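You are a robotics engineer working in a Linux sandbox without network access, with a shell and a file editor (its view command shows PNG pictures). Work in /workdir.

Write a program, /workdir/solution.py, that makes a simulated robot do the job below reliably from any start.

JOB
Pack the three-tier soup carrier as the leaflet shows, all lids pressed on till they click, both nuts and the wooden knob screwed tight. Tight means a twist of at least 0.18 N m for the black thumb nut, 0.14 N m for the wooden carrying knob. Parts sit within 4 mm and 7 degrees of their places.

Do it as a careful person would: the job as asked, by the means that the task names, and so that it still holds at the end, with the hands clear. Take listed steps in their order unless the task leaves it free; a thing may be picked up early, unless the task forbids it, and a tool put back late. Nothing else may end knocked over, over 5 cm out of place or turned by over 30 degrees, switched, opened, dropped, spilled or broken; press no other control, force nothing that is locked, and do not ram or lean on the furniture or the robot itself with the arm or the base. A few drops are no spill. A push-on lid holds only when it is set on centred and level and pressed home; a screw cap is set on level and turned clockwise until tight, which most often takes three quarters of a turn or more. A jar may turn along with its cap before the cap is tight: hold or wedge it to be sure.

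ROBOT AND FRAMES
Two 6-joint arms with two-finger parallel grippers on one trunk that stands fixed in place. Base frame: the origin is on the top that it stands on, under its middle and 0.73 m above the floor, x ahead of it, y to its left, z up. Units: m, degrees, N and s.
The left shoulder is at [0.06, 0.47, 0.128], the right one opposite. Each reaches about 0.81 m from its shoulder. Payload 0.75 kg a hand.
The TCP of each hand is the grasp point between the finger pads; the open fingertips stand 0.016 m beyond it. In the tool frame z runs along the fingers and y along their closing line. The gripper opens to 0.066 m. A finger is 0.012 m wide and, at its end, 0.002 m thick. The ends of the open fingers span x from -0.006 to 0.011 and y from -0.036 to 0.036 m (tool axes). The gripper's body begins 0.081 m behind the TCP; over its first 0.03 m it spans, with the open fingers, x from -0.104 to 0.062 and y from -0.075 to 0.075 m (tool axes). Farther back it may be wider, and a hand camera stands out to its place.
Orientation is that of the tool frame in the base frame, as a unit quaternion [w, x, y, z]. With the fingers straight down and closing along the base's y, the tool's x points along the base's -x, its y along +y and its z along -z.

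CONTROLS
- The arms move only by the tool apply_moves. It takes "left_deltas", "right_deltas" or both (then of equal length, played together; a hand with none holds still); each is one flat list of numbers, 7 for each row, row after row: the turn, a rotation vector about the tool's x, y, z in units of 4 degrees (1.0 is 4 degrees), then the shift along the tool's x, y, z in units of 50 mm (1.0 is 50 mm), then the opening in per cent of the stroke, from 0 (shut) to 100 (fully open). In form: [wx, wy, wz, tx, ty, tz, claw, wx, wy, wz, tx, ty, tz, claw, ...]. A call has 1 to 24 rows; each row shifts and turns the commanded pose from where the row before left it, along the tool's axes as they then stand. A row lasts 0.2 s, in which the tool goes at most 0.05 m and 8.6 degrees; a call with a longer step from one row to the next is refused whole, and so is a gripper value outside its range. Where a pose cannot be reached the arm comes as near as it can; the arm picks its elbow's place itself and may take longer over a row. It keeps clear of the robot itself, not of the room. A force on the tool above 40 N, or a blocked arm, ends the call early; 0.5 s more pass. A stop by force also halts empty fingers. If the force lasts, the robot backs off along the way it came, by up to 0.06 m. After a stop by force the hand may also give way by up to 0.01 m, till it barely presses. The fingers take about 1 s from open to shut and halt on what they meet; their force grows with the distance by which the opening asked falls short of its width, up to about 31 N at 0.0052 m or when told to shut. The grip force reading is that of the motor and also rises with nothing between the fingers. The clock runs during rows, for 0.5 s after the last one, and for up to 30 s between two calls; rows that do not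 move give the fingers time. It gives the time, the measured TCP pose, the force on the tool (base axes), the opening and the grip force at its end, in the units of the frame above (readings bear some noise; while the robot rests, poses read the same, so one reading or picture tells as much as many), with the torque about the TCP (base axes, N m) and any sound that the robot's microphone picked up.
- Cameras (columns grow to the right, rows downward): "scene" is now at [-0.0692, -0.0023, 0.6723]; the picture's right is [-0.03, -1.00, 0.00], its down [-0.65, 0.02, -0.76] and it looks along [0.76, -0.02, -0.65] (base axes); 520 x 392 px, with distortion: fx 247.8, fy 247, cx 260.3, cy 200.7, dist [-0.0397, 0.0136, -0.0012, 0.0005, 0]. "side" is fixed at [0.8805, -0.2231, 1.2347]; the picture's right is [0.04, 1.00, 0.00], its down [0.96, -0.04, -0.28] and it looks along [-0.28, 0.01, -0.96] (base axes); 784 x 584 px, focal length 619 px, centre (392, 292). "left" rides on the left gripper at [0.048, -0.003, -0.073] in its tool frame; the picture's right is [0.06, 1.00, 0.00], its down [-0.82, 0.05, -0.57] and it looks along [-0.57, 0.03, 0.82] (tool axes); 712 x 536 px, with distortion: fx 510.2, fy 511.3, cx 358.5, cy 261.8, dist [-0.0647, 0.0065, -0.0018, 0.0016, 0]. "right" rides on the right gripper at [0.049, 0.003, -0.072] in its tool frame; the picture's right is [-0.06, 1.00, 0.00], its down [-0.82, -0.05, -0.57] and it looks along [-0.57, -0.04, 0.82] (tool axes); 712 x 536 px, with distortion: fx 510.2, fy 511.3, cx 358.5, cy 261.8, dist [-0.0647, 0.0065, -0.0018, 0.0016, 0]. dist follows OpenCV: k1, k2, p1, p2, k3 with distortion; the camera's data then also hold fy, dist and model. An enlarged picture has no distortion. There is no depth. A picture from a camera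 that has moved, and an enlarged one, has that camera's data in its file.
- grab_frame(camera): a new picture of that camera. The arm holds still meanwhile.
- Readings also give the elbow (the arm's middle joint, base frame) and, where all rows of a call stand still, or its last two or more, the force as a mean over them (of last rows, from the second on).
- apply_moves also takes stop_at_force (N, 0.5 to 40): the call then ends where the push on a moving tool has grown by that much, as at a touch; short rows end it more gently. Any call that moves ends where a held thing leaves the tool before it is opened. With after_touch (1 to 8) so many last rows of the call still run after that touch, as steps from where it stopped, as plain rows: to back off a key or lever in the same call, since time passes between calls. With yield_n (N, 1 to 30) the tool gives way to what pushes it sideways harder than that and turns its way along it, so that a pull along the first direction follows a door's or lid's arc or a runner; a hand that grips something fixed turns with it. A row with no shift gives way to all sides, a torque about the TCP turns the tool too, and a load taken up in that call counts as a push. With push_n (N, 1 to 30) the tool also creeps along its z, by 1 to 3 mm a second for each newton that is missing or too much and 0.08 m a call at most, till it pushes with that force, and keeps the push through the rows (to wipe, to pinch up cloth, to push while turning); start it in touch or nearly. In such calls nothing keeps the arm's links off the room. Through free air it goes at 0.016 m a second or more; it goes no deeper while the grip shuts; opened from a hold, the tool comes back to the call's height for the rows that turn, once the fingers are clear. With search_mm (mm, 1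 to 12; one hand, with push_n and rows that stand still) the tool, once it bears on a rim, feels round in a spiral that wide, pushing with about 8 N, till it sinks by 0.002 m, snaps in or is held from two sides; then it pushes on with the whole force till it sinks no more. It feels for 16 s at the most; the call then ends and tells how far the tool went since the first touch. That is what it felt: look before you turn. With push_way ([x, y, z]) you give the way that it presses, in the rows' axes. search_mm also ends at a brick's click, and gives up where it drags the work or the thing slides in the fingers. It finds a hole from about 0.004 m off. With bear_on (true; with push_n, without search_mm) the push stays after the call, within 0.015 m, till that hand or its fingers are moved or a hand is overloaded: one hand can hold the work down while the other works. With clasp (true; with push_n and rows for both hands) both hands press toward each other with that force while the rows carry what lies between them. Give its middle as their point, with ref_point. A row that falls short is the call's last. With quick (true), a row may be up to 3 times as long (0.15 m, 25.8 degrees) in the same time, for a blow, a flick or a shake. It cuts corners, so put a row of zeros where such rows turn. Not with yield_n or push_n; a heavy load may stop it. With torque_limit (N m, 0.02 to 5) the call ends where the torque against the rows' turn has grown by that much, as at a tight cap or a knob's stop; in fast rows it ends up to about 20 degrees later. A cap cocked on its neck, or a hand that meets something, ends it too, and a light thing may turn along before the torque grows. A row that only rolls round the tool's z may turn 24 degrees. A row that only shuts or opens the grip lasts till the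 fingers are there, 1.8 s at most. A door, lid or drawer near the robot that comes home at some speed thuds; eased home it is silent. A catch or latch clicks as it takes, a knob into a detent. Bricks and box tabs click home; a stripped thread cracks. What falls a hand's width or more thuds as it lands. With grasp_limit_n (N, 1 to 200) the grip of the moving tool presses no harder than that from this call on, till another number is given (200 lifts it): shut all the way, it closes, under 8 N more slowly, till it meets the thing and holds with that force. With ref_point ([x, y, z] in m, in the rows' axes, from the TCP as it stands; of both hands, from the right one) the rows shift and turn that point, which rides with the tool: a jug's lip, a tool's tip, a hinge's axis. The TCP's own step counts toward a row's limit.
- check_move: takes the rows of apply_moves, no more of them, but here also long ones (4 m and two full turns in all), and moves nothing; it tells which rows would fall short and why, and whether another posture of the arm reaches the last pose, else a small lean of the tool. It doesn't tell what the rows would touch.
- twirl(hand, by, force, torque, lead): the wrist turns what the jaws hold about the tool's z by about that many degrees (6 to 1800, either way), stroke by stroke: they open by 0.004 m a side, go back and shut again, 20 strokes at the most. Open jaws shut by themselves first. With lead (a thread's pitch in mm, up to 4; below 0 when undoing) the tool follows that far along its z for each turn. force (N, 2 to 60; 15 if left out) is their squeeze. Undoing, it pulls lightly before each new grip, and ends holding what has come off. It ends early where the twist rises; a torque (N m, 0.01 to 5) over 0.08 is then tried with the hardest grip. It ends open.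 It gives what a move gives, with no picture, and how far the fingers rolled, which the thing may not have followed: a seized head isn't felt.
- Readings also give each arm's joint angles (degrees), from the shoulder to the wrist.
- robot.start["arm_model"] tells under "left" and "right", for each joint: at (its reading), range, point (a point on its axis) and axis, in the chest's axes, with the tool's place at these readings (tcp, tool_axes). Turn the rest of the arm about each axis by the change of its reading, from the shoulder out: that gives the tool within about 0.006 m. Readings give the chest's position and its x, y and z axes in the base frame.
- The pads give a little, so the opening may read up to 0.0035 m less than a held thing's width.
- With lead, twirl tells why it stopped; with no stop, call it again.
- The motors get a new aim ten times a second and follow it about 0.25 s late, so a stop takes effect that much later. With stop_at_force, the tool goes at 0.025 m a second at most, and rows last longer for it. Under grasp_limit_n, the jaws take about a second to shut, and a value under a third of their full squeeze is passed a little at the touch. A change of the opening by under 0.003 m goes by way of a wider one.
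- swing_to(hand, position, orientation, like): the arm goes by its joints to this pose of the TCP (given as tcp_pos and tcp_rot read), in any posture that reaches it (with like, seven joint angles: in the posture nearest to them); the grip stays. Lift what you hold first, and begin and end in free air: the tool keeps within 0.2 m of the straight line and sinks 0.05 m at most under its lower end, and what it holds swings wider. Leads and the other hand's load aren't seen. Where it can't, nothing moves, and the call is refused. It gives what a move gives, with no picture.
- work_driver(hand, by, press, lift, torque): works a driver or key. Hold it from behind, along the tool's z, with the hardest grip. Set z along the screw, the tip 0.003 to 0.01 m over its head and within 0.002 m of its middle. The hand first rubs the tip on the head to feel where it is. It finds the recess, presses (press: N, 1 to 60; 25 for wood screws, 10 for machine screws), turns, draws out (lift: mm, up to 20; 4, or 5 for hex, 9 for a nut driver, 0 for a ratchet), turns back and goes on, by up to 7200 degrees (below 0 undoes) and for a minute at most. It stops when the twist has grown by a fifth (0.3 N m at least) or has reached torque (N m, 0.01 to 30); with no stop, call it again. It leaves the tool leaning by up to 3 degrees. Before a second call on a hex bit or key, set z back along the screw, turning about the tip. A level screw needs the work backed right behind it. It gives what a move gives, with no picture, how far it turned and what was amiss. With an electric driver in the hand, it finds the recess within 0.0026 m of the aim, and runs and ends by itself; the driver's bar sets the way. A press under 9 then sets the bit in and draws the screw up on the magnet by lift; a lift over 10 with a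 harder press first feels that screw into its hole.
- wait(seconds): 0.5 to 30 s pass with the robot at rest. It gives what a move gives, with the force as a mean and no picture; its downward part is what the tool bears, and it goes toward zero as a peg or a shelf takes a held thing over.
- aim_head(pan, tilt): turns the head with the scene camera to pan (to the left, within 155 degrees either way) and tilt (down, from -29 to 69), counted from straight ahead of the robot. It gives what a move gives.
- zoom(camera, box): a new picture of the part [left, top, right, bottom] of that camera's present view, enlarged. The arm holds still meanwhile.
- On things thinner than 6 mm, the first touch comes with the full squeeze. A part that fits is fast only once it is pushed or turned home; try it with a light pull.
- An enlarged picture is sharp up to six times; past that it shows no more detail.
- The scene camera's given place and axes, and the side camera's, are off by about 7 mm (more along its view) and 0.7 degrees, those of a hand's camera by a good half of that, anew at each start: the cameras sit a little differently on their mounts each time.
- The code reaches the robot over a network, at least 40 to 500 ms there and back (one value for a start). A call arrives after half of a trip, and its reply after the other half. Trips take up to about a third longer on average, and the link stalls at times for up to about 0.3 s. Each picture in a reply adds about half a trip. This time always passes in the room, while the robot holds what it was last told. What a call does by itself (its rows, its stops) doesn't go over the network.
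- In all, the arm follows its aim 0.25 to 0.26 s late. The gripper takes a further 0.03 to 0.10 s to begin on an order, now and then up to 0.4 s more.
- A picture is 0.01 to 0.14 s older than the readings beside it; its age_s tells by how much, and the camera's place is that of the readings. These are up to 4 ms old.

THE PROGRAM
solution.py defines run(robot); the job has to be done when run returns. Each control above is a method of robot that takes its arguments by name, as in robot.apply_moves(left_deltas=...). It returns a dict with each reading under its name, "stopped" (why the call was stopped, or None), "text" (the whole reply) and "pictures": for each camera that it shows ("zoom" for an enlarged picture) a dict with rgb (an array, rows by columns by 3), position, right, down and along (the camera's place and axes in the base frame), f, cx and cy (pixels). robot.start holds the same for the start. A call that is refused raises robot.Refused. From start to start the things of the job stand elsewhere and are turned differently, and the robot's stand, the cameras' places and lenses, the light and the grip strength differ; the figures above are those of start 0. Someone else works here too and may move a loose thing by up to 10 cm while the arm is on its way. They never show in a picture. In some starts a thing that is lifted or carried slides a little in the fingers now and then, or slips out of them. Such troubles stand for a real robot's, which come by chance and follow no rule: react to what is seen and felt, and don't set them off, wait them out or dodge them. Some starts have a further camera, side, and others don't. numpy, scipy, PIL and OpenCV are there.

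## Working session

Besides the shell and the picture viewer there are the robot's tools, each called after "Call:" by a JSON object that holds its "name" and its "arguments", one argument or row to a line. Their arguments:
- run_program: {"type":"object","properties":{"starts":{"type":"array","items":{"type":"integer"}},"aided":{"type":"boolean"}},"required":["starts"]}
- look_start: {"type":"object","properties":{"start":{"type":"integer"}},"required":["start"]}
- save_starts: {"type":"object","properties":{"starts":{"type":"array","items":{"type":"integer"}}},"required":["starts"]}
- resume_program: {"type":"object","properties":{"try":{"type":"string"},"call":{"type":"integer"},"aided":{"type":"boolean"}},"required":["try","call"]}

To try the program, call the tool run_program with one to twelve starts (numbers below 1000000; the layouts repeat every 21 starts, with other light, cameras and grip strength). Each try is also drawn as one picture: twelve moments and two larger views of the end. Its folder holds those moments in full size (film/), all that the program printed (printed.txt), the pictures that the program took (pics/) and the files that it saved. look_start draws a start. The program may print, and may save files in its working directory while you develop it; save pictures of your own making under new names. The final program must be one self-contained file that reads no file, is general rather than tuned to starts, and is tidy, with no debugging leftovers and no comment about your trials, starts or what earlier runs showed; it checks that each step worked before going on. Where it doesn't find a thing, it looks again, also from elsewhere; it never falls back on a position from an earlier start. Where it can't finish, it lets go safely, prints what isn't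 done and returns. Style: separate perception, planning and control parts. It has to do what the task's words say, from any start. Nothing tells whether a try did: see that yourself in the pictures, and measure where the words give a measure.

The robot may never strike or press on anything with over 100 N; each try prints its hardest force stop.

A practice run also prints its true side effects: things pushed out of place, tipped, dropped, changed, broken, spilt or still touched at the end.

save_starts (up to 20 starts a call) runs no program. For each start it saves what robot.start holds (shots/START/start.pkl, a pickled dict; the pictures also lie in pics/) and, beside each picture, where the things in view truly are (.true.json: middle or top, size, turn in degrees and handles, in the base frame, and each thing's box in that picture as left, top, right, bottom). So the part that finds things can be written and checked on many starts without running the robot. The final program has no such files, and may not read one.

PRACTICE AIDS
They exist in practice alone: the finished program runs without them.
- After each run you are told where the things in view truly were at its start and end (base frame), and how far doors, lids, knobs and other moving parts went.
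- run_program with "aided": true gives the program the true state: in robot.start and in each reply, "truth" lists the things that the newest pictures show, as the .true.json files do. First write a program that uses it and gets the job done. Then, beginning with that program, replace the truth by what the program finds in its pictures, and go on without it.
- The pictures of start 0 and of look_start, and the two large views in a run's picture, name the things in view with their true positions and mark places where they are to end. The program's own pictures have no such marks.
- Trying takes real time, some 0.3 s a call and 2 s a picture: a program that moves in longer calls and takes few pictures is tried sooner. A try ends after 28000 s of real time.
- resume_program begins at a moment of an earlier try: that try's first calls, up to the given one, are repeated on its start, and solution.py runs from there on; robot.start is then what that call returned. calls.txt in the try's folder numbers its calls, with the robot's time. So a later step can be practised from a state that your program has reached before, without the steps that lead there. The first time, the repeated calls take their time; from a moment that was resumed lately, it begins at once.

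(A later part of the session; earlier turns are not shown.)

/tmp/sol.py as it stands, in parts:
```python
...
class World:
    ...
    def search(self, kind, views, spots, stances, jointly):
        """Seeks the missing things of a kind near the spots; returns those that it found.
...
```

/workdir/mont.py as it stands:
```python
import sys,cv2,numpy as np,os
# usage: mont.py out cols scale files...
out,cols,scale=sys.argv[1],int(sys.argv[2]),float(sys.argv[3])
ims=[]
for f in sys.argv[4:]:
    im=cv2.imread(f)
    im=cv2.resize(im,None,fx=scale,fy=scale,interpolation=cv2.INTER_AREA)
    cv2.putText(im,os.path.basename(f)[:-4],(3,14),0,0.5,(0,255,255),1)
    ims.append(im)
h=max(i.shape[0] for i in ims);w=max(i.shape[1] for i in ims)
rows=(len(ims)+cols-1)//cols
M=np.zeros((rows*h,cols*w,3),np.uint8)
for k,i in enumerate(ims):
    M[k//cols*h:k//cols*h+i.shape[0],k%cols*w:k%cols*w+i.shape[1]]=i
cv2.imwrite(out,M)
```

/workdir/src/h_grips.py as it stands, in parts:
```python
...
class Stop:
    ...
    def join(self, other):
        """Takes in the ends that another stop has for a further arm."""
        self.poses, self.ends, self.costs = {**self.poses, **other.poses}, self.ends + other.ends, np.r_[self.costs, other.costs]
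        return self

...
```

```bash
cd /workdir && cat > dev/strk.py <<'E'
import re,glob,sys
for f in sorted(glob.glob('runs/03[789]_start*/log.txt')):
    seq=None;out=[]
    for l in open(f):
        if 'FASTEN' in l and ('nut' in l or 'knob' in l):
            m=re.search(r'FASTEN (\w+) (\w+) pitch (\d+)',l);seq=[m[1],m[2][0],m[3],0,[]];out.append(seq)
        m=re.search(r'stroke \[(\S+) (\S+)\] (\d+) (\S+) -> (\S+) (\w+)',l)
        if m and seq:
            if m[6]=='True' or seq[4]: seq[4].append(('H' if m[3]=='200' else 'l')+m[5]+('!' if m[6]=='True' else ''))
            else: seq[3]+=float(m[5])
    print(f[5:16],' | '.join(f"{s[0][0]}{s[1]}{s[2]} {s[3]/360:.1f} "+' '.join(s[4]) for s in out))
E
python dev/strk.py; cat src/e_belief.py | sed -n 1,216p | grep -v '^\s*$' | sed -n 60,200p
```

```text
037_start36 nr9 5.8 l27! H19! H19! | nr0 5.2 l261! H46 l25! H10! H10! | kr6 5.9 l9! H16! H1!
037_start37 nl6 5.2 l267! H13! H4! | nr9 5.7 l110! H46 l2! H17! H17! | kr12 5.7 l111! H24! H1!
037_start39 nl9 5.7 l57! H39! H6! | nr12 5.8 l30! H14! H12! | kr12 5.7 l106! H13! H13!
037_start40 nl6 5.0 l297! H6! H1! | nr6 5.9 l40! H29! H1!
037_start44 nl9 5.7 l110! H27! H29! | nr12 5.7 l152! H34! H3! | kr15 6.0 l100! H15! H9!
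037_start45 nr12 5.6 l149! H41! H7! | nr3 5.9 l40! H46 l1! H17! H18! | kr9 5.8 l91! H18! H1!
037_start47 nl9 5.7 l143! H26! H1! | nr12 5.7 l141! H24! H24! | kr15 6.0 l91! H26! H1!
037_start48 nr12 5.7 l162! H10! H8! | nl6 6.0 l25! H10! H8!
037_start52 
037_start55 nr0 5.2 l307! H12! H4! | nr9 5.8 l46! H30! H31! | kr6 5.1 l308! H15! H11!
037_start59 
037_start77 
038_start43 nr9 5.8 l61! H15! H16! | nr0 5.9 l43! H8! H1!
038_start61 nl9 5.8 l99! H39! H6!
039_start46 nr0 5.9 l52! H14! H14! | nr3 5.9 l31! H29! H1! | kr3 6.0 l4! H15! H0!
039_start50 nr3 6.0 l6! H13! H2! | nr6 5.1 l309! H9! H5! | kr6 5.9 l24! H10! H3!
039_start51 
039_start53 nl12 5.7 l63! H17! H10! | nr6 5.1 l286! H41! H10!
039_start58 nl6 5.9 l22! H15! H15! | nr9 5.8 l42! H24! H3!
039_start64 nr9 5.7 l143! H30! H2! | nr0 5.9 l49! H15! H13!
039_start65 
039_start69 nr12 5.6 l151! H36! H4! | nl9 5.8 l7! H46 l3! H22! H21! | kr15 6.0 l98! H20! H2!
039_start73 nr18 5.9 l61! H30 l68! H30 l71! H30 l94 l63! H25! H26! | nr18 0.6 l68! H30 l100 l29! H26! H30 l71! H30 l91
039_start80 nl0 5.9 l38! H22! H18! | nl3 5.1 l302! H43! H5! | kl0 5.2 l286! H9! H10!
039_start82 nl9 5.8 l85! H28! H13! | nr12 5.7 l92! H46 l3! H20! H21! | kr12 5.6 l144! H20! H20!
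039_start98 nl0 6.0 l20! H13! H14! | nl9 5.8 l73! H24! H25!
        Both are fitted to the tool's positions as last read before each picture.
        """
        tool = given @ inverse(self.read_mount)
        slopes = np.c_[tool[:3, :3], np.eye(3)]
        self.sums += slopes.T @ np.c_[slopes, last_read - tool[:3, 3]]
        return shifted(tool, slopes @ np.linalg.solve(self.sums[:, :6], self.sums[:, 6]))
class ArmModel:
    """Where a hand truly is, given the joint readings q.
    The unknowns are the joints' offsets, their give under load, the base's
    pose, and a remainder that drifts as the arm moves.
    """
    drift_sigmas = sigmas(0.2, 0.2, 0.04, 0.04)
    first_sigmas = np.r_[np.array([1, 0.5, 0.5, 3, 3, 3]) * DEG, np.array([0, 0.05, 0.1, 0.3, 0.3, 0]) * DEG,
                         sigmas(7, 4, 0.4, 0.1), drift_sigmas]
    def __init__(self, chain, q):
        self.chain, self.q, self.opening, self.load = chain, q, FULL_OPENING, None
        self.errors = np.zeros(len(self.first_sigmas))
        self.correct(self.errors)
    def correct(self, change):
        self.errors = self.errors + change
        shoulder = make_pose(self.chain.shoulder)
        self.base = changed(shoulder, self.errors[12:18]) @ inverse(shoulder)
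        self.pose = self.tool(self.q)
    def strain(self, q):
        return self.chain.weight_torques(q, self.load) - USUAL_TORQUES
    def offsets(self, q):
        return self.errors[:6] + self.errors[6:12] * self.strain(q)
    def tool(self, q):
        return changed(self.base @ self.chain.tool(q + self.offsets(q)), self.errors[18:])
    def joints(self, tool):
        """The readings at which the tool truly has that pose, or None if it cannot."""
        q = self.chain.joints(inverse(self.base) @ changed(tool, -self.errors[18:]))
        if q is not None:
            q = q - self.offsets(q - self.errors[:6])
            if np.all((q > JOINT_LOW) & (q < JOINT_HIGH)):
                return q
        return None
    def nearest_joints(self, tool, most_lean=5 * DEG):
        """As joints; but where need be, the tool leans a little about its load or its tip."""
        pivot = make_pose(apply(tool, self.load[1] if self.load else TIP))
        axis = unit(np.cross(UP, pivot[:3, 3] - self.chain.shoulder))
        for lean in sorted(np.linspace(-most_lean, most_lean, 15), key=abs):
            if (q := self.joints(pivot @ make_pose(axes=rotation(axis * lean)) @ inverse(pivot) @ tool)) is not None:
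                return q
        return None
    def lowered(self, q, depth):
        """The posture in which the shoulder alone has taken the tool down by depth."""
        return q - SHOULDER * depth / self.chain.jacobian(q)[2, 1]
    def slopes(self, size):
        jacobian = self.chain.jacobian(self.q + self.offsets(self.q))
        slopes = np.zeros((6, size))
        slopes[:, self.slots] = np.c_[jacobian, jacobian * self.strain(self.q),
                                      lever(self.pose[:3, 3] - self.chain.shoulder), np.eye(6)]
        return slopes
    def bones(self, q):
        return apply(self.base, self.chain.bones(q + self.errors[:6]))
    def solids(self):
        """The hand's and the arm's shapes, each with its pose."""
        return [*hand_solids(self.pose, self.opening), (Shape(Balls(self.bones(self.q), LINK_RADIUS)), np.eye(4))]
class Filter:
    """An extended Kalman filter over the errors of all its members."""
    def __init__(self, members):
        self.members, self.size = members, 0
        for member in members:
            member.slots = slice(self.size, self.size + len(member.first_sigmas))
            self.size = member.slots.stop
        self.covariance = np.diag(np.concatenate([member.first_sigmas for member in members]) ** 2)
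    def loosen(self, member, spread):
        self.covariance[member.slots, member.slots] += np.diag(spread ** 2)
    def forget(self, member, spread):
        self.covariance[member.slots] = self.covariance[:, member.slots] = 0
        self.loosen(member, spread)
    def move(self, arm, q, opening):
        kept = np.exp(-norm(q - arm.q) / DRIFT_SPAN)
        drift = slice(arm.slots.stop - 6, arm.slots.stop)
        self.covariance[drift] *= kept
        self.covariance[:, drift] *= kept
        self.covariance[drift, drift] += np.diag(arm.drift_sigmas ** 2) * (1 - kept ** 2)
        arm.q, arm.opening = q, opening
        arm.correct(np.r_[np.zeros(18), (kept - 1) * arm.errors[18:]])
    def between(self, one, other):
        """How one pose changes against another with the unknowns."""
        slopes = one.slopes(self.size)
        return slopes - lever(one.pose[:3, 3] - other.pose[:3, 3]) @ other.slopes(self.size) if other else slopes
    def doubt(self, one, other):
        """The standard deviations of one pose against another."""
        slopes = self.between(one, other)
        return np.sqrt(np.diag(slopes @ self.covariance @ slopes.T))
    def attach(self, thing, parent):
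        """Makes a thing ride with a new parent from where it is."""
        origin = parent.pose if parent else np.eye(4)
        transition = np.eye(self.size)
        transition[thing.slots] = np.kron(np.eye(2), origin[:3, :3].T) @ self.between(thing, parent)
        self.covariance = transition @ self.covariance @ transition.T
        thing.relative, thing.parent = inverse(origin) @ thing.pose, parent
    def update(self, slopes, prior, change, information):
        """Takes in a change that was fitted under a prior, with the information that the fit had."""
        cross = self.covariance @ slopes.T
        correction = cross @ np.linalg.solve(prior, change)
        gained = cross @ np.linalg.solve(np.eye(len(change)) + information @ prior, information) @ cross.T
        self.covariance -= (gained + gained.T) / 2
        for member in self.members:
            member.correct(correction[member.slots])
    def measure(self, slopes, change, noise):
        """Takes in a measured change."""
        prior = slopes @ self.covariance @ slopes.T + np.diag(noise ** 2)
        self.update(slopes, prior, change, np.diag(1e4 / noise ** 2))
```

```bash
cd /workdir && W=170 ./lr 039 98 1225 1280 | head -60; grep STATION runs/039_start{98,53,58,64,51}/log.txt
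```

```text
1225 MOVE spoon left pitch 30 at [-2.3 0.0 148.0] cost 0.2/4.5 [499.1 275.8 9.1] tilt 1 -> [432.5 41.0 12.0] SEAT
1227 see left spoon ok q0.55 v0.81 s2.3 [0.7 1.9 1.7 -0.1 -0.9 0.1] +2
1231 fingers [4.6]
1233 see left spoon BAD q0.00 v0.00 s0.0 [0.0 0.0 0.0 0.0 0.0 0.0] +0
1234 see scene spoon ok q0.63 v1.00 s3.4 [4.8 -2.8 -2.4 -2.0 0.2 -5.1] +3
1235 see right spoon BAD q0.37 v0.83 s3.4 [3.4 1.2 -1.7 0.1 -1.1 0.4] +3
1237 see left spoon BAD q0.00 v0.00 s0.0 [0.0 0.0 0.0 0.0 0.0 0.0] +1
1238 see scene spoon ok q0.79 v0.27 s0.3 [1.0 0.0 -1.1 0.1 0.0 0.2] +5
1239 see right spoon BAD q0.28 v1.00 s1.7 [1.2 0.0 -0.4 -0.0 -0.1 2.0] +7 yoke q0.44 v0.75 s2
1242 see left spoon BAD q0.00 v0.00 s0.0 [0.0 0.0 0.0 0.0 0.0 0.0] +1
1243 see scene spoon ok q0.82 v0.23 s0.5 [0.6 -0.2 -0.7 0.0 -0.0 0.2] +5
1244 see right spoon BAD q0.32 v1.00 s2.7 [2.1 -0.4 0.8 -0.1 -1.1 1.9] +5 yoke q0.44 v0.59 s3
1251 settle 7 [-0.7 -0.2 3.7] -> [0.4 0.1 0.5]
1252 sink 7.0 [0.9 -0.4 -6.1] F [-1.7 0.8 1.9]
1253 sink 0.9 [0.1 -0.0 -0.3] F [-1.7 2.3 1.5]
1254 see left spoon BAD q0.00 v0.00 s0.0 [0.0 0.0 0.0 0.0 0.0 0.0] +1
1255 see scene spoon BAD q0.00 v0.00 s0.0 [0.2 0.0 0.2 0.0 0.3 -0.1] +5
1256 see right spoon BAD q0.36 v0.98 s3.6 [4.7 -0.5 -1.4 -1.3 -1.6 3.4] +5 yoke q0.45 v0.58 s2
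1257 see left spoon BAD q0.00 v0.00 s0.0 [0.0 0.0 0.0 0.0 0.0 0.0] +1
1258 see scene spoon ok q0.76 v0.15 s0.2 [0.4 0.1 -0.3 0.1 -0.2 0.9] +5
1259 see right spoon ok q0.67 v1.00 s3.5 [8.9 -2.0 0.9 -0.7 -4.9 4.5] +5 yoke q0.44 v0.59 s2
1259 gate True [9.9 -0.6 -2.8 -0.5 -4.9 5.5]
1265 settle 6 [9.9 -0.6 27.2] -> [0.8 0.6 0.2]
1265 letgo [0.8 0.6 4.2] tilt 0
1270 see left spoon BAD q0.43 v0.79 s4.6 [6.1 -3.0 0.5 -1.4 -1.8 -3.2] +6
1271 see scene spoon BAD q0.85 v0.13 s1.2 [-3.4 -1.6 4.9 -0.4 0.1 0.8] +6
1272 see right spoon BAD q0.33 v0.72 s2.9 [3.6 -2.2 -0.9 0.6 -0.8 1.7] +5 yoke q0.47 v0.58 s1
1273 see left spoon ok q0.81 v0.16 s2.5 [-12.9 8.2 -0.1 -0.0 0.0 2.4] +6
1274 SEAT spoon False [-13.7 8.3 -0.2 -0.0 -0.0 2.4]
1274 UNABLE no hand can take the spoon ['f', 'fill', 'bring', 'plan_move']
1274 UNABLE no hand can take the spoon ['f', 'fill', 'bring', 'plan_move']
1274 UNABLE no hand can take the spoon ['f', 'fill', 'bring', 'plan_move']
1274 UNABLE no hand can take the spoon ['f', 'fill', 'bring', 'plan_move']
1274 UNABLE no hand can take the spoon ['f', 'fill', 'bring', 'plan_move']
1274 UNABLE no hand can take the spoon ['f', 'fill', 'bring', 'plan_move']
1274 cks)
runs/039_start98/log.txt:128 326s STATION [370.3 79.1] 60 max trouble 2.9
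runs/039_start53/log.txt:100 231s STATION [418.1 -13.4] 89 max trouble 5.8
runs/039_start58/log.txt:78 215s STATION [352.3 -28.4] 147 max trouble 2.8
runs/039_start64/log.txt:77 202s STATION [394.2 -97.0] 118 max trouble 2.8
runs/039_start51/log.txt:102 287s STATION [421.1 -34.3] 145 max trouble 4.4
```

```bash
cd /workdir && W=170 ./lr 039 53 1140 1265 | head -120
```

```text
1140 see right nut ok q0.64 v1.00 s3.0 [-1.1 0.3 -0.3 -0.2 -0.2 -0.1] +3 yoke q0.54 v0.48 s6
1145 see right nut ok q0.66 v1.00 s0.7 [0.5 0.3 -0.6 0.8 0.4 0.0] +4
1146 see scene nut ok q0.89 v0.83 s0.7 [3.3 -0.7 -2.8 -0.2 0.0 0.0] +3
1146 SEAT nut True [0.5 0.1 0.8 0.3 -0.3 -0.0]
1147 MOVE spoon left pitch 45 at [-4.2 0.0 147.5] cost 0.3/5.8 [543.2 274.8 8.8] tilt 1 -> [496.7 -17.6 19.8] SEAT
1150 see left spoon ok q0.57 v0.75 s2.5 [0.4 2.6 2.6 -0.1 -0.8 0.6] +1
1154 settle 1 [-0.2 -0.5 2.1] -> [-0.4 -0.5 0.3]
1155 fingers [4.8]
1156 TEXT apply_moves ['stopped in row 9 (left hand): the held thing left the tool
1156 UNABLE stopped in row 9 (left hand): the held thing left the tool
1157 fingers [0.0]
1158 FIND spoon [538.5 275.5 0.0]
1161 FOUND spoon [544.3 274.4 8.8] tilt 3
1161 MOVE spoon left pitch 45 at [4.2 -0.0 147.5] cost 0.3/5.8 [544.3 274.4 8.8] tilt 3 -> [496.7 -17.6 19.8] SEAT
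1163 see left spoon ok q0.61 v0.76 s2.3 [-0.0 2.4 2.3 -0.2 -0.8 0.8] +1
1167 fingers [4.3]
1169 see left spoon BAD q0.00 v0.00 s0.0 [0.0 0.0 0.0 0.0 0.0 0.0] +0
1170 see scene spoon ok q0.68 v1.00 s3.5 [4.8 -2.5 -4.7 -1.9 1.8 -6.8] +1
1171 see right spoon BAD q0.36 v0.63 s2.8 [3.2 0.8 -1.1 0.1 -1.0 0.0] +0
1173 see left spoon BAD q0.00 v0.00 s0.0 [0.0 0.0 0.0 0.0 0.0 0.0] +2
1174 see scene spoon ok q0.73 v0.19 s0.7 [1.3 -0.3 -1.3 0.6 0.3 0.0] +7
1175 see right spoon ok q0.69 v1.00 s3.1 [3.3 -5.7 0.7 -0.6 -4.2 2.9] +7
1178 see left spoon BAD q0.00 v0.00 s0.0 [0.0 0.0 0.0 0.0 0.0 0.0] +2
1179 see scene spoon ok q0.59 v0.23 s1.0 [1.3 2.0 -1.4 -0.5 0.3 0.1] +7
1180 see right spoon ok q0.65 v0.98 s3.0 [3.3 7.4 0.2 0.8 -2.4 2.1] +4
1183 settle 3 [3.4 9.1 8.2] -> [-0.2 0.5 -0.8]
1184 sink 5.8 [0.7 -0.5 -4.0] F [-12.9 10.2 -1.8]
1185 sink 1.7 [-0.0 0.0 0.0] F [-10.0 9.2 -1.4]
1186 see left spoon BAD q0.00 v0.00 s0.0 [0.0 0.0 0.0 0.0 0.0 0.0] +2
1187 see scene spoon BAD q0.00 v0.00 s0.0 [0.7 -2.6 1.2 2.4 0.8 0.1] +7
1188 see right spoon ok q0.72 v0.86 s1.9 [0.1 3.1 -0.5 -2.1 -1.1 0.0] +4
1188 gate True [2.0 1.1 -1.9 -3.3 -1.9 0.2]
1191 UNABLE the left hand is held up ['insert', 'f', 'settle', 'expect']
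1192 fingers [4.1]
1196 see left spoon BAD q0.00 v0.00 s0.0 [0.0 0.0 0.0 0.0 0.0 0.0] +0
1197 see scene spoon BAD q0.10 v1.00 s1.3 [-1.1 1.2 -0.1 -2.0 -0.0 -0.4] +1
1198 see right spoon ok q0.73 v0.55 s3.6 [-2.0 3.0 0.7 3.7 3.6 1.5] +0
1202 see left spoon BAD q0.00 v0.00 s0.0 [0.0 0.0 0.0 0.0 0.0 0.0] +0
1203 see scene spoon BAD q0.20 v1.00 s4.6 [-0.6 5.8 0.3 4.3 -0.5 0.1] +1
1204 see right spoon ok q0.58 v1.00 s4.5 [-0.2 10.1 -0.8 3.0 5.5 2.0] +1
1206 settle 2 [-0.8 9.3 3.3] -> [-0.1 -0.1 -0.8]
1207 sink 5.8 [0.7 0.2 -5.7] F [-4.3 0.3 1.0]
1208 see left spoon BAD q0.00 v0.00 s0.0 [0.0 0.0 0.0 0.0 0.0 0.0] +0
1209 see scene spoon ok q0.61 v0.92 s2.7 [5.7 3.7 -6.0 2.5 -1.6 -1.2] +1
1210 see right spoon ok q0.81 v0.94 s3.1 [2.0 0.3 2.1 0.4 -2.6 -6.5] +1
1210 gate True [0.1 1.0 -1.4 2.7 -3.9 -7.5]
1213 UNABLE the left hand is held up ['insert', 'f', 'settle', 'expect']
1214 fingers [4.3]
1219 see left spoon BAD q0.00 v0.00 s0.0 [0.0 0.0 0.0 0.0 0.0 0.0] +0
1220 see scene spoon BAD q0.11 v1.00 s1.8 [-1.9 -0.2 -0.4 -1.9 0.2 -0.3] +1
1221 see right spoon ok q0.72 v0.58 s3.6 [-8.0 1.0 0.1 -0.3 2.6 5.3] +0
1225 see left spoon BAD q0.00 v0.00 s0.0 [0.0 0.0 0.0 0.0 0.0 0.0] +0
1226 see scene spoon BAD q0.10 v1.00 s1.6 [-0.0 3.2 -1.6 0.7 -0.0 0.1] +1
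1227 see right spoon BAD q0.14 v1.00 s1.5 [-0.4 2.6 1.1 -0.3 0.4 0.1] +1
1228 see left spoon BAD q0.00 v0.00 s0.0 [0.0 0.0 0.0 0.0 0.0 0.0] +0
1229 see scene spoon BAD q0.10 v1.00 s1.7 [-0.1 4.2 -1.6 1.2 0.2 -0.2] +1
1230 see right spoon BAD q0.14 v1.00 s1.8 [0.2 4.9 0.8 -0.1 0.7 0.3] +1
1230 UNABLE the spoon is not in the hand as it should be ['grope', 'f', 'pass_gate', 'check_held']
1231 fingers [4.1]
1235 see left spoon BAD q0.00 v0.00 s0.0 [0.0 0.0 0.0 0.0 0.0 0.0] +0
1236 see scene spoon BAD q0.11 v1.00 s1.5 [0.7 4.5 -1.0 1.3 -0.5 -0.0] +1
1237 see right spoon ok q0.70 v0.58 s2.3 [3.2 -1.7 -0.0 0.5 -2.2 -0.3] +0
1241 see left spoon BAD q0.00 v0.00 s0.0 [0.0 0.0 0.0 0.0 0.0 0.0] +0
1242 see scene spoon BAD q0.08 v1.00 s1.9 [0.6 4.9 -3.5 0.8 -0.2 0.1] +1
1243 see right spoon BAD q0.15 v1.00 s1.6 [1.9 5.0 1.7 -0.1 -0.1 0.1] +1
1244 see left spoon BAD q0.00 v0.00 s0.0 [0.0 0.0 0.0 0.0 0.0 0.0] +0
1245 see scene spoon BAD q0.10 v1.00 s2.3 [0.6 6.2 -3.6 2.3 -1.9 0.0] +1
1246 see right spoon BAD q0.15 v1.00 s1.8 [-1.0 3.5 1.1 -1.3 1.7 -0.3] +1
1246 UNABLE the spoon is not in the hand as it should be ['grope', 'f', 'pass_gate', 'check_held']
1247 fingers [4.1]
1251 see left spoon BAD q0.00 v0.00 s0.0 [0.0 0.0 0.0 0.0 0.0 0.0] +0
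1252 see scene spoon BAD q0.10 v1.00 s2.2 [1.9 7.6 0.4 2.6 -1.6 0.0] +1
1253 see right spoon ok q0.69 v0.61 s0.5 [0.4 1.1 -0.2 -0.1 0.1 0.9] +0
1257 see left spoon BAD q0.00 v0.00 s0.0 [0.0 0.0 0.0 0.0 0.0 0.0] +0
1258 see scene spoon BAD q0.11 v1.00 s1.4 [0.3 4.4 -0.1 1.3 -0.2 0.1] +1
1259 see right spoon BAD q0.16 v1.00 s1.8 [-1.3 2.2 1.8 -1.1 0.7 0.1] +1
1260 see left spoon BAD q0.00 v0.00 s0.0 [0.0 0.0 0.0 0.0 0.0 0.0] +0
1261 see scene spoon BAD q0.12 v1.00 s2.1 [-1.1 4.9 -1.5 1.3 1.4 -0.2] +1
1262 see right spoon BAD q0.14 v1.00 s1.5 [-0.2 3.7 1.3 -1.3 1.5 0.1] +1
1262 UNABLE the spoon is not in the hand as it should be ['grope', 'f', 'pass_gate', 'check_held']
1262 t
```

```bash
cd /workdir && for f in runs/03[3-9]_start*/log.txt; do awk -v f=$(echo $f | cut -c6-16) '/MOVE spoon/{m=1; printf "%s %s %s %s %s | ", f, $5,$7,$9$10$11, $13} m&&/fingers/{printf "%s ", $4} m&&/gate/{printf "g%s ", substr($4,1,1)} m&&/UNABLE/{printf "U "} /SEAT spoon/{print $5,$6,$7,$8,$9,$10,$11; m=0} END{if(m)print ""}' $f; done | cut -c1-220; cd runs/039_start98; python ../../mont.py /tmp/m.png 3 0.62 ov/1234.jpg ov/1235.jpg ov/1243.jpg ov/1244.jpg ov/1256.jpg ov/1259.jpg ov/1270.jpg ov/1272.jpg ov/1273.jpg
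```

```text
034_start22 left 38 [-3.30.0147.9] 0.2/3.8 | [4.6] gF gF gF gT False [1.5 0.7 1.0 -0.8 0.4 1.4]
True [1.5 0.7 1.0 -0.8 0.4 1.4]
034_start25 left 45 [-4.20.0147.5] 0.3/5.7 | [4.9] gT False [-0.8 0.0 -0.0 1.6 -1.1 1.3]
True [-0.8 0.0 -0.0 1.6 -1.1 1.3]
034_start33 left 38 [-3.30.0147.9] 0.2/4.1 | [4.2] gF gF gF gF gF gF gF gF gF U [3.6] U U U U U 
036_start23 left 20 [-0.90.0147.7] 0.2/3.4 | [4.7] gT U U U U U U 
036_start27 left 38 [-3.30.0147.9] 0.2/4.6 | [4.7] gF gt U [4.3] U [3.4] U [3.4] U [3.4] U [3.4] U 
036_start28 left 30 [-2.30.0148.0] 0.2/3.5 | [4.3] gT False [2.1 -0.8 0.8 1.3 -2.3 0.2]
True [2.1 -0.8 0.8 1.3 -2.3 0.2]
036_start29 left 30 [-2.30.0148.0] 0.3/4.1 | [4.7] gT False [-0.0 2.3 -0.7 0.3 1.3 1.7]
True [-0.0 2.3 -0.7 0.3 1.3 1.7]
036_start30 left 50 [-4.80.0147.0] 0.3/11.9 | [4.8] gT False [0.8 0.5 0.5 -0.3 -1.5 0.6]
True [0.8 0.5 0.5 -0.3 -1.5 0.6]
036_start31 left 30 [2.3-0.0148.0] 0.2/3.9 | [4.5] U [4.3] gT 036_start31 left 30 [-2.30.0148.0] 0.2/3.9 | [4.5] gT U 036_start31 right 20 [0.00.9134.7] 0.3/3.5 | [29.7] gT False [0.3 -0.9 0.6 -0.4 0.3 -2.1]
True [0.3 -0.9 0.6 -0.4 0.3 -2.1]
036_start32 left 20 [-0.90.0147.7] 0.2/3.3 | [4.5] gT False [0.1 -0.8 0.3 0.5 -1.4 -1.4]
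True [0.1 -0.8 0.3 0.5 -1.4 -1.4]
036_start41 left 30 [2.3-0.0148.0] 0.2/3.9 | [4.4] gT False [-1.5 -0.5 -0.3 1.4 -0.4 -0.1]
True [-1.5 -0.5 -0.3 1.4 -0.4 -0.1]
036_start42 left 38 [-3.30.0147.9] 0.3/4.2 | [5.0] gT False [-0.0 0.3 -0.5 1.1 -0.5 1.5]
True [-0.0 0.3 -0.5 1.1 -0.5 1.5]
036_start54 left 38 [-3.30.0147.9] 0.2/4.6 | [4.6] gT False [-1.0 2.9 -1.2 1.5 -1.2 1.3]
True [-1.0 2.9 -1.2 1.5 -1.2 1.3]
037_start36 left 30 [-2.30.0148.0] 0.2/3.8 | [4.2] gT False [0.3 -1.3 0.4 0.3 -1.1 -1.9]
True [0.3 -1.3 0.4 0.3 -1.1 -1.9]
037_start37 left 20 [-0.0-0.9134.7] 0.1/3.7 | [30.0] gT False [0.9 -0.8 -0.1 1.4 -1.0 -0.1]
True [0.9 -0.8 -0.1 1.4 -1.0 -0.1]
037_start39 left 20 [-0.90.0147.7] 0.2/3.6 | [4.8] gT False [-0.1 0.0 0.3 1.3 -1.2 1.7]
True [-0.1 0.0 0.3 1.3 -1.2 1.7]
037_start40 left 20 [-0.90.0147.7] 0.2/3.3 | [4.9] gT False [-0.1 -0.4 0.2 0.3 -1.3 0.8]
True [-0.1 -0.4 0.2 0.3 -1.3 0.8]
037_start44 left 20 [-0.90.0147.7] 0.2/3.1 | [4.6] gT False [2.1 -1.3 0.8 -1.5 -0.7 -0.4]
True [2.1 -1.3 0.8 -1.5 -0.7 -0.4]
037_start45 left 38 [-3.30.0147.9] 0.3/4.2 | [4.0] gT False [1.1 0.2 0.6 1.1 -1.3 -0.9]
True [1.1 0.2 0.6 1.1 -1.3 -0.9]
037_start47 left 20 [-0.90.0147.7] 0.2/3.3 | [4.3] gT False [0.1 -1.0 -0.2 0.4 -0.3 -2.5]
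True [0.1 -1.0 -0.2 0.4 -0.3 -2.5]
037_start48 left 38 [3.3-0.0147.9] 0.3/5.0 | [4.8] U [0.0] U U U U U 
037_start55 left 38 [-3.30.0147.9] 0.2/4.4 | [4.8] gF gF gT False [-1.1 -0.5 0.4 0.6 -1.3 -1.3]
True [-1.1 -0.5 0.4 0.6 -1.3 -1.3]
038_start43 left 38 [-3.30.0147.9] 0.3/4.0 | [4.7] U [0.0] U U U U U 
039_start46 left 38 [3.3-0.0147.9] 0.3/4.9 | [4.6] gT False [-0.7 -1.5 0.6 0.3 -0.4 -1.2]
True [-0.7 -1.5 0.6 0.3 -0.4 -1.2]
039_start50 left 30 [-2.30.0148.0] 0.3/3.5 | [4.2] gT False [-0.2 -0.4 0.7 0.6 -1.2 -2.2]
True [-0.2 -0.4 0.7 0.6 -1.2 -2.2]
039_start53 left 45 [-4.20.0147.5] 0.3/5.8 | [4.8] U [0.0] 039_start53 left 45 [4.2-0.0147.5] 0.3/5.8 | [4.3] gT U [4.1] gT U [4.3] gt U [4.1] gt U [4.1] gt U g ga g1 
039_start58 left 20 [-0.90.0147.7] 0.2/3.4 | [4.5] gt U [4.5] gT 039_start58 left 20 [0.9-0.0147.7] 0.3/3.5 | [0.0] the U 039_start58 left 30 [2.3-0.0148.0] 0.3/3.8 | [0.0] the U 039_start58 left 30 [-2.30.0148.0] 0.3/3.
039_start64 left 38 [-3.30.0147.9] 0.3/4.0 | [4.6] U [0.0] 039_start64 left -55 [-2.619.3126.5] 1.9/25.7 | [3.2] the U 039_start64 left 138 [-4.018.5122.7] 0.8/25.7 | U 039_start64 left -42 [-4.018.5127.3] 3.1/28.8 | U 0
039_start69 left 38 [-3.30.0147.9] 0.3/5.3 | [4.9] U [4.6] gF gT 039_start69 left 38 [3.3-0.0147.9] 0.3/5.3 | [4.9] gT False [0.7 -2.1 -0.3 2.3 -1.0 -2.4]
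True [0.7 -2.1 -0.3 2.3 -1.0 -2.4]
039_start80 left 20 [-0.90.0147.7] 0.2/3.9 | [4.4] gT False [-0.4 -1.6 0.0 -2.1 -0.2 -2.8]
True [-0.4 -1.6 0.0 -2.1 -0.2 -2.8]
039_start82 left 20 [-0.90.0147.7] 0.2/3.8 | [4.5] gT False [0.5 -0.9 1.1 0.4 -1.6 0.0]
True [0.5 -0.9 1.1 0.4 -1.6 0.0]
039_start98 left 30 [-2.30.0148.0] 0.2/4.5 | [4.6] gT False [-13.7 8.3 -0.2 -0.0 -0.0 2.4]
```

View /tmp/m.png

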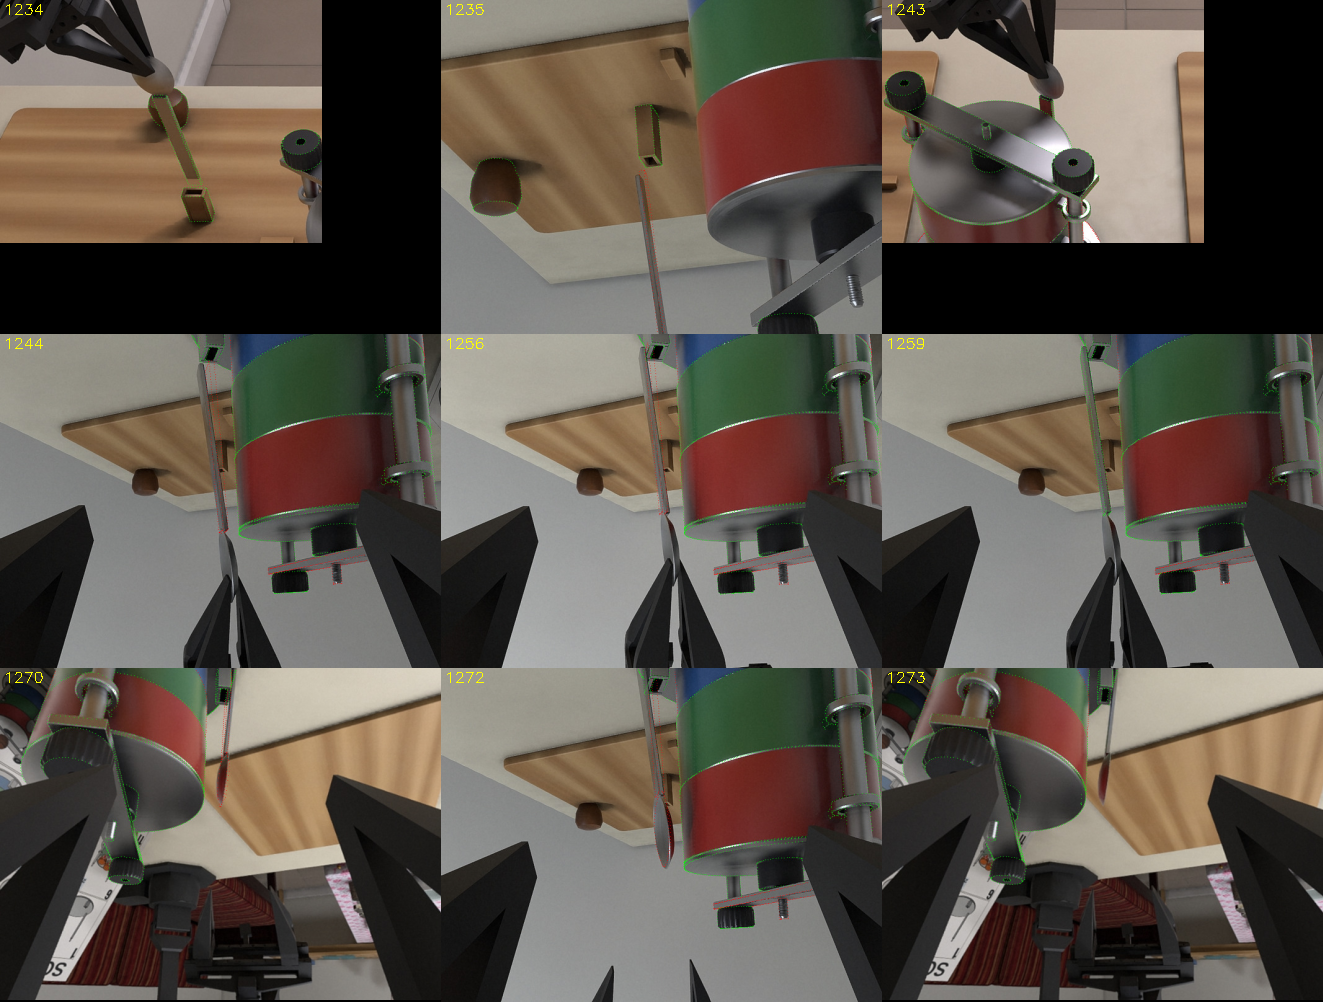

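```bash
cd /workdir && W=150 ./lr 039 58 1015 1101 | grep -v "left spoon BAD q0.00"; cd runs/039_start53; python ../../mont.py /tmp/m.png 4 0.5 ov/1163.jpg ov/1170.jpg ov/1175.jpg ov/1180.jpg ov/1187.jpg ov/1188.jpg ov/1197.jpg ov/1204.jpg ov/1209.jpg ov/1210.jpg ov/1226.jpg ov/1227.jpg
```

```text
1015 TEXT apply_moves ['stopped in row 4 (right hand): the torque grew by the amount asked
1017 stroke [-25.0 25.0] 200 0.32 -> 3 True [-74.3 -0.3 175.8] [354.7 -32.6]
1018 see right nut ok q0.66 v1.00 s1.3 [0.7 0.3 -0.5 0.0 0.1 0.0] +1
1019 see left nut ok q0.69 v0.80 s1.0 [1.1 -7.2 -2.0 -0.2 -0.1 -0.0] +6 yoke q0.44 v0.74 s3
1024 see right nut ok q0.70 v1.00 s0.8 [0.4 0.5 -1.0 0.8 -0.4 0.0] +0 yoke q0.48 v0.34 s1
1025 see scene nut ok q0.77 v0.80 s0.9 [3.7 -0.9 -3.2 -0.2 -0.1 -0.0] +3
1026 see left nut ok q0.72 v0.83 s1.4 [1.2 -7.4 -2.1 -0.5 0.4 -0.0] +6 yoke q0.47 v0.74 s3
1026 SEAT nut True [0.4 0.1 0.6 0.4 -0.3 -0.0]
1027 MOVE spoon left pitch 20 at [-0.9 0.0 147.7] cost 0.2/3.4 [495.5 239.0 9.1] tilt 1 -> [392.8 30.7 11.8] SEAT
1030 see left spoon ok q0.59 v0.75 s2.3 [0.2 1.7 1.9 -0.0 -0.8 -0.5] +2
1034 fingers [4.5]
1037 see scene spoon ok q0.63 v1.00 s3.2 [3.0 -1.0 -5.9 -2.0 3.2 6.2] +1
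1038 see right spoon BAD q0.43 v0.37 s2.9 [1.6 0.1 0.1 0.3 -1.6 -1.2] +1
1041 see scene spoon faint q0.45 v0.76 s2.8 [-0.0 -3.4 0.7 -0.6 -0.7 1.8] +6
1042 see right spoon BAD q0.00 v0.00 s0.0 [0.0 0.0 0.0 0.0 0.0 0.0] +5 yoke q0.48 v0.78 s2
1047 see right spoon BAD q0.36 v0.95 s3.3 [-2.3 -1.1 -0.1 -0.4 0.7 -2.6] +5
1049 see right spoon BAD q0.36 v0.96 s2.5 [-2.9 -0.8 0.3 -0.1 2.7 -2.7] +5
1049 UNABLE the spoon is not in the hand as it should be ['grope', 'f', 'pass_gate', 'check_held']
1050 fingers [4.5]
1056 see scene spoon ok q0.55 v1.00 s2.4 [4.9 -0.4 -5.8 -1.1 1.7 2.3] +1
1057 see right spoon BAD q0.31 v0.38 s0.5 [0.6 0.4 -0.6 -0.0 0.1 -0.2] +1
1062 see scene spoon ok q0.52 v1.00 s1.8 [3.1 0.7 -3.9 -0.5 0.2 0.6] +1
1063 see right spoon BAD q0.19 v0.97 s1.4 [-0.1 -1.0 0.5 -0.2 -0.4 -0.1] +0
1073 settle 10 [0.4 -0.2 1.0] -> [-0.4 -0.2 -0.2]
1074 sink 6.3 [0.5 -0.7 -5.4] F [-2.2 1.3 1.5]
1075 sink 0.8 [-0.1 -0.1 -1.3] F [-4.1 1.9 -0.4]
1077 see scene spoon ok q0.55 v0.92 s1.4 [4.8 1.4 -4.7 -0.4 -0.0 0.5] +1
1078 see right spoon BAD q0.22 v0.89 s2.2 [-0.8 -1.1 3.0 0.3 -0.9 0.4] +0
1078 gate True [-0.7 -0.9 -4.8 -0.4 0.5 0.5]
1079 settle 1 [-0.8 -0.9 25.2] -> [0.7 0.1 0.7]
1079 letgo [0.7 0.1 4.7] tilt 0
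1084 see left spoon BAD q0.17 v0.76 s1.9 [-2.6 -0.4 0.8 -0.3 -1.9 -1.3] +2
1085 see scene spoon BAD q0.04 v0.72 s1.7 [3.7 2.0 -3.4 0.2 -2.6 0.1] +1
1086 see right spoon BAD q0.04 v0.67 s0.7 [-0.1 -0.0 -0.7 0.7 0.3 0.5] +0
1087 see left spoon BAD q0.16 v0.85 s1.9 [-3.2 1.6 -2.3 -7.7 -4.3 -5.8] +2
1088 see scene spoon ok q0.51 v1.00 s3.9 [7.8 -17.4 -3.3 11.7 -5.1 6.1] +1
1089 see right spoon BAD q0.03 v0.47 s0.9 [-2.1 -0.7 1.7 0.1 0.5 0.3] +0
1091 MOVE spoon left pitch 20 at [0.9 -0.0 147.7] cost 0.3/3.5 [501.9 220.7 7.3] tilt 13 -> [392.8 30.6 11.8] SEAT
1093 see left spoon BAD q0.07 v0.90 s1.2 [2.8 0.6 -1.0 0.0 -1.1 0.9] +1
1094 see scene spoon ok q0.53 v1.00 s0.7 [-2.4 -0.8 2.9 0.2 0.0 0.2] +2
1098 fingers [0.0]
1099 UNABLE the fingers missed the spoon ['fill', 'bring', 'f', 'take']
1100 MOVE spoon left pitch 30 at [2.3 -0.0 148.0] cost 0.3/3.8 [501.5 220.5 8.0] tilt 13 -> [392.8 30.6 11.8] SEAT
```

View /tmp/m.png

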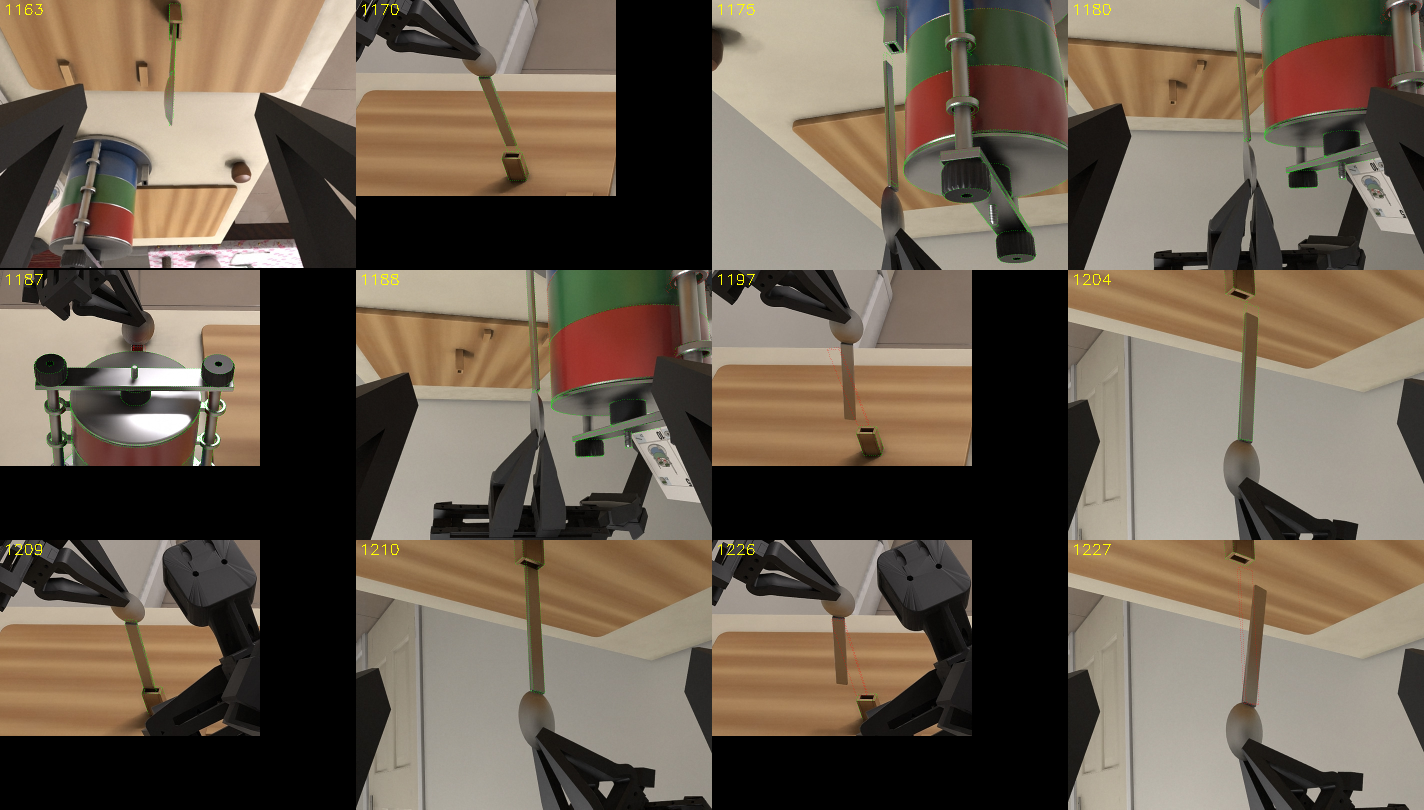

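```bash
cd /workdir && sed -n 70,112p src/b_kinematics.py; sed -n 1,62p src/e_belief.py; W=150 ./lr 039 51 215 275 | grep -v "sink"
```

```text
        return tool, points, axes

    def tool(self, q):
        return self.links(q)[0]

    def bones(self, q):
        """The middles of the balls that make up the upper arm and the forearm, from the shoulder out."""
        _, points, axes = self.links(q)
        sides = [BONE_SHARES @ points[1:4] + np.outer(way * BONE_SPREADS, axes[1]) for way in (1, -1)]
        return np.stack(sides, 1).reshape(-1, 3)

    def jacobian(self, q):
        tool, points, axes = self.links(q)
        return np.vstack([np.cross(axes, tool[:3, 3] - points).T, axes.T])

    def weight_torques(self, q, load=None):
        """The torque of gravity on each joint; load is (mass, place in the tool frame)."""
        tool, points, axes = self.links(q)
        masses = [(0.8, 0.3 * points[1] + 0.7 * points[2], 2), (0.85, 0.4 * points[2] + 0.6 * points[3], 3),
                  (0.95, apply(tool, [0, 0, -0.13]), 6)]
        if load is not None:
            masses.append((load[0], apply(tool, load[1]), 6))
        torques = np.zeros(6)
        for mass, place, count in masses:
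            arms = place - points[:count]
            torques[:count] += 9.81 * mass * (arms[:, 0] * axes[:count, 1] - arms[:, 1] * axes[:count, 0])
        return torques

    def joints(self, tool):
        """The elbow-up joint angles for a tool pose, or None if it is out of reach."""
        hand = tool[:3, :3] @ TOOL_AXES.T
        wrist = tool[:3, 3] - hand[:, 0] * WRIST_TO_TCP - self.shoulder
        span, upper = norm(wrist), norm(UPPER_ARM)
        if not 0.05 < span < upper + FOREARM:
            return None
        crook = np.arctan2(UPPER_ARM[0], UPPER_ARM[2])
        waist = np.arctan2(wrist[1], wrist[0])
        lift = np.arccos((upper ** 2 + span ** 2 - FOREARM ** 2) / (2 * upper * span))
        shoulder = np.arctan2(norm(wrist[:2]), wrist[2]) - lift - crook
        elbow = np.arccos((span ** 2 - upper ** 2 - FOREARM ** 2) / (2 * upper * FOREARM)) + crook
        rest = (rot_z(waist) @ rot_y(shoulder + elbow - np.pi / 2)).T @ hand
        return np.array([waist, shoulder, elbow, np.arctan2(rest[1, 0], -rest[2, 0]),
                         np.arccos(np.clip(rest[0, 0], -1, 1)), np.arctan2(rest[0, 1], rest[0, 2])])
from d_vision import *

# =============================================================================
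# Perception: what is known of the arms, the cameras and the things
# =============================================================================

USUAL_TORQUES = np.array([0, 6.0, 3.5, 0, 0.2, 0])
DRIFT_SPAN = 0.5


def sigmas(across, height, tilt, turn):
    """The uncertainty of a pose, from millimetres and degrees."""
    return np.array([across * MM, across * MM, height * MM, tilt * DEG, tilt * DEG, turn * DEG])


class Placed:
    """Something with an uncertain pose, fixed to a parent or else to the table."""

    parent = None
    first_sigmas = np.zeros(6)

    def __init__(self, relative=None, parent=None):
        self.relative, self.parent = relative, parent

    @property
    def pose(self):
        return self.parent.pose @ self.relative if self.parent else self.relative

    def slopes(self, size):
        """How the pose changes with the filter's unknowns."""
        if self.parent:
            axes = self.parent.pose[:3, :3]
            slopes = lever(axes @ self.relative[:3, 3]) @ self.parent.slopes(size)
        else:
            axes, slopes = np.eye(3), np.zeros((6, size))
        slopes[:, self.slots] = np.kron(np.eye(2), axes)
        return slopes

    def correct(self, change):
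        if self.relative is not None:
            self.relative = changed(self.relative, change)


class Thing(Placed):
    """One thing of a kind. guise is what it looks like while a grip deforms it."""

    seated, guise, last_spot = False, None, None

    def __init__(self, kind):
        super().__init__()
        self.kind, self.name, self.grips_tried = kind, kind.name, []

    @property
    def found(self):
        return self.relative is not None and (not isinstance(self.parent, Thing) or self.parent.found)

    @property
    def middle(self):
        return apply(self.pose, self.kind.shape.middle)

    @property
    def toppled(self):
215 MOVE roll right pitch 15 at [-0.1 0.0 24.4] cost 0.1/7.2 [545.3 -329.3 8.9] tilt 1 -> [427.8 -69.4 33.6] SEAT
217 see right roll ok q0.79 v1.00 s0.3 [-0.2 -0.1 0.5 -0.1 -0.2 -0.0] +2
220 see right roll ok q0.76 v1.00 s0.4 [-0.1 0.2 0.2 -0.1 -0.1 -0.0] +1
223 fingers [33.2]
225 see right roll ok q0.69 v0.90 s1.1 [-0.1 -0.1 -0.3 -0.4 0.4 0.9] +1
228 see right roll ok q0.71 v0.89 s0.7 [-0.0 -0.0 -0.2 0.3 0.3 0.3] +0
229 see scene roll ok q0.72 v0.29 s0.6 [0.6 -0.6 -1.0 -0.0 -0.0 -0.0] +4
230 see left roll ok q0.60 v0.64 s2.4 [1.6 -7.6 -3.1 2.3 0.2 1.0] +4
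232 settle 1 [-0.5 -0.9 -0.3] -> [-0.4 -0.3 -0.1]
232 letgo [-0.4 -0.3 21.9] tilt 0
235 see right roll ok q0.68 v0.94 s1.2 [1.8 -0.8 0.2 -0.1 0.3 -0.1] +4
236 see scene roll BAD q0.00 v0.00 s0.0 [0.0 0.0 0.0 0.0 0.0 0.0] +4
237 see left roll ok q0.64 v0.51 s0.5 [-0.0 1.5 0.8 0.4 0.2 0.0] +3
239 settle 2 [-2.0 1.1 8.1] -> [-0.5 0.6 0.7]
241 fingers [29.5]
243 TEXT swing_to ['stopped (right hand): the held thing left the tool
243 settle 2 [1.4 -2.0 -1.5] -> [-0.1 0.6 1.6]
243 letgo [-0.1 0.6 3.2] tilt 0
246 see right roll ok q0.62 v1.00 s3.6 [4.9 -3.8 0.7 0.9 0.1 0.1] +4
247 see scene roll BAD q0.00 v0.00 s0.0 [0.0 0.0 0.0 0.0 0.0 0.0] +4
248 see left roll BAD q0.00 v0.00 s0.0 [0.0 0.0 0.0 0.0 0.0 0.0] +3
249 settle 1 [-5.1 4.9 4.9] -> [-0.5 -0.3 0.5]
251 fingers [23.2]
252 TEXT swing_to ['stopped (right hand): the held thing left the tool
252 settle 1 [2.2 -2.4 -1.5] -> [0.3 0.4 1.4]
252 letgo [0.3 0.4 3.0] tilt 1
259 see right roll ok q0.71 v0.57 s3.3 [4.1 -3.2 0.8 -0.2 1.1 -0.1] +5
260 see scene roll BAD q0.48 v0.46 s2.5 [-19.3 1.2 23.4 -0.8 -0.1 -0.0] +4
261 see left roll ok q0.66 v0.51 s0.3 [-0.3 1.7 0.9 0.4 0.2 -0.0] +3
261 SEAT roll False [4.2 -2.3 0.3 0.2 1.3 0.0]
261 MOVE roll right pitch -20 at [4.6 0.0 30.0] cost 3.6/12.9 [432.1 -71.9 11.8] tilt 1 -> [427.9 -69.6 22.5] SEAT
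264 see right roll ok q0.67 v1.00 s0.8 [0.1 -0.2 -1.8 0.1 0.0 -0.0] +5
267 see right roll ok q0.56 v1.00 s0.6 [-0.2 0.1 -0.9 0.8 0.2 0.0] +4
270 settle 2 [-0.2 0.5 1.4] -> [0.1 0.6 1.6]
272 fingers [36.6]
273 UNABLE the roll is not in the hand as it should be ['bring', 'f', 'take', 'check_held']
274 fingers [0.0]
274 FIND roll [434.0 -74.8 0.0]
```

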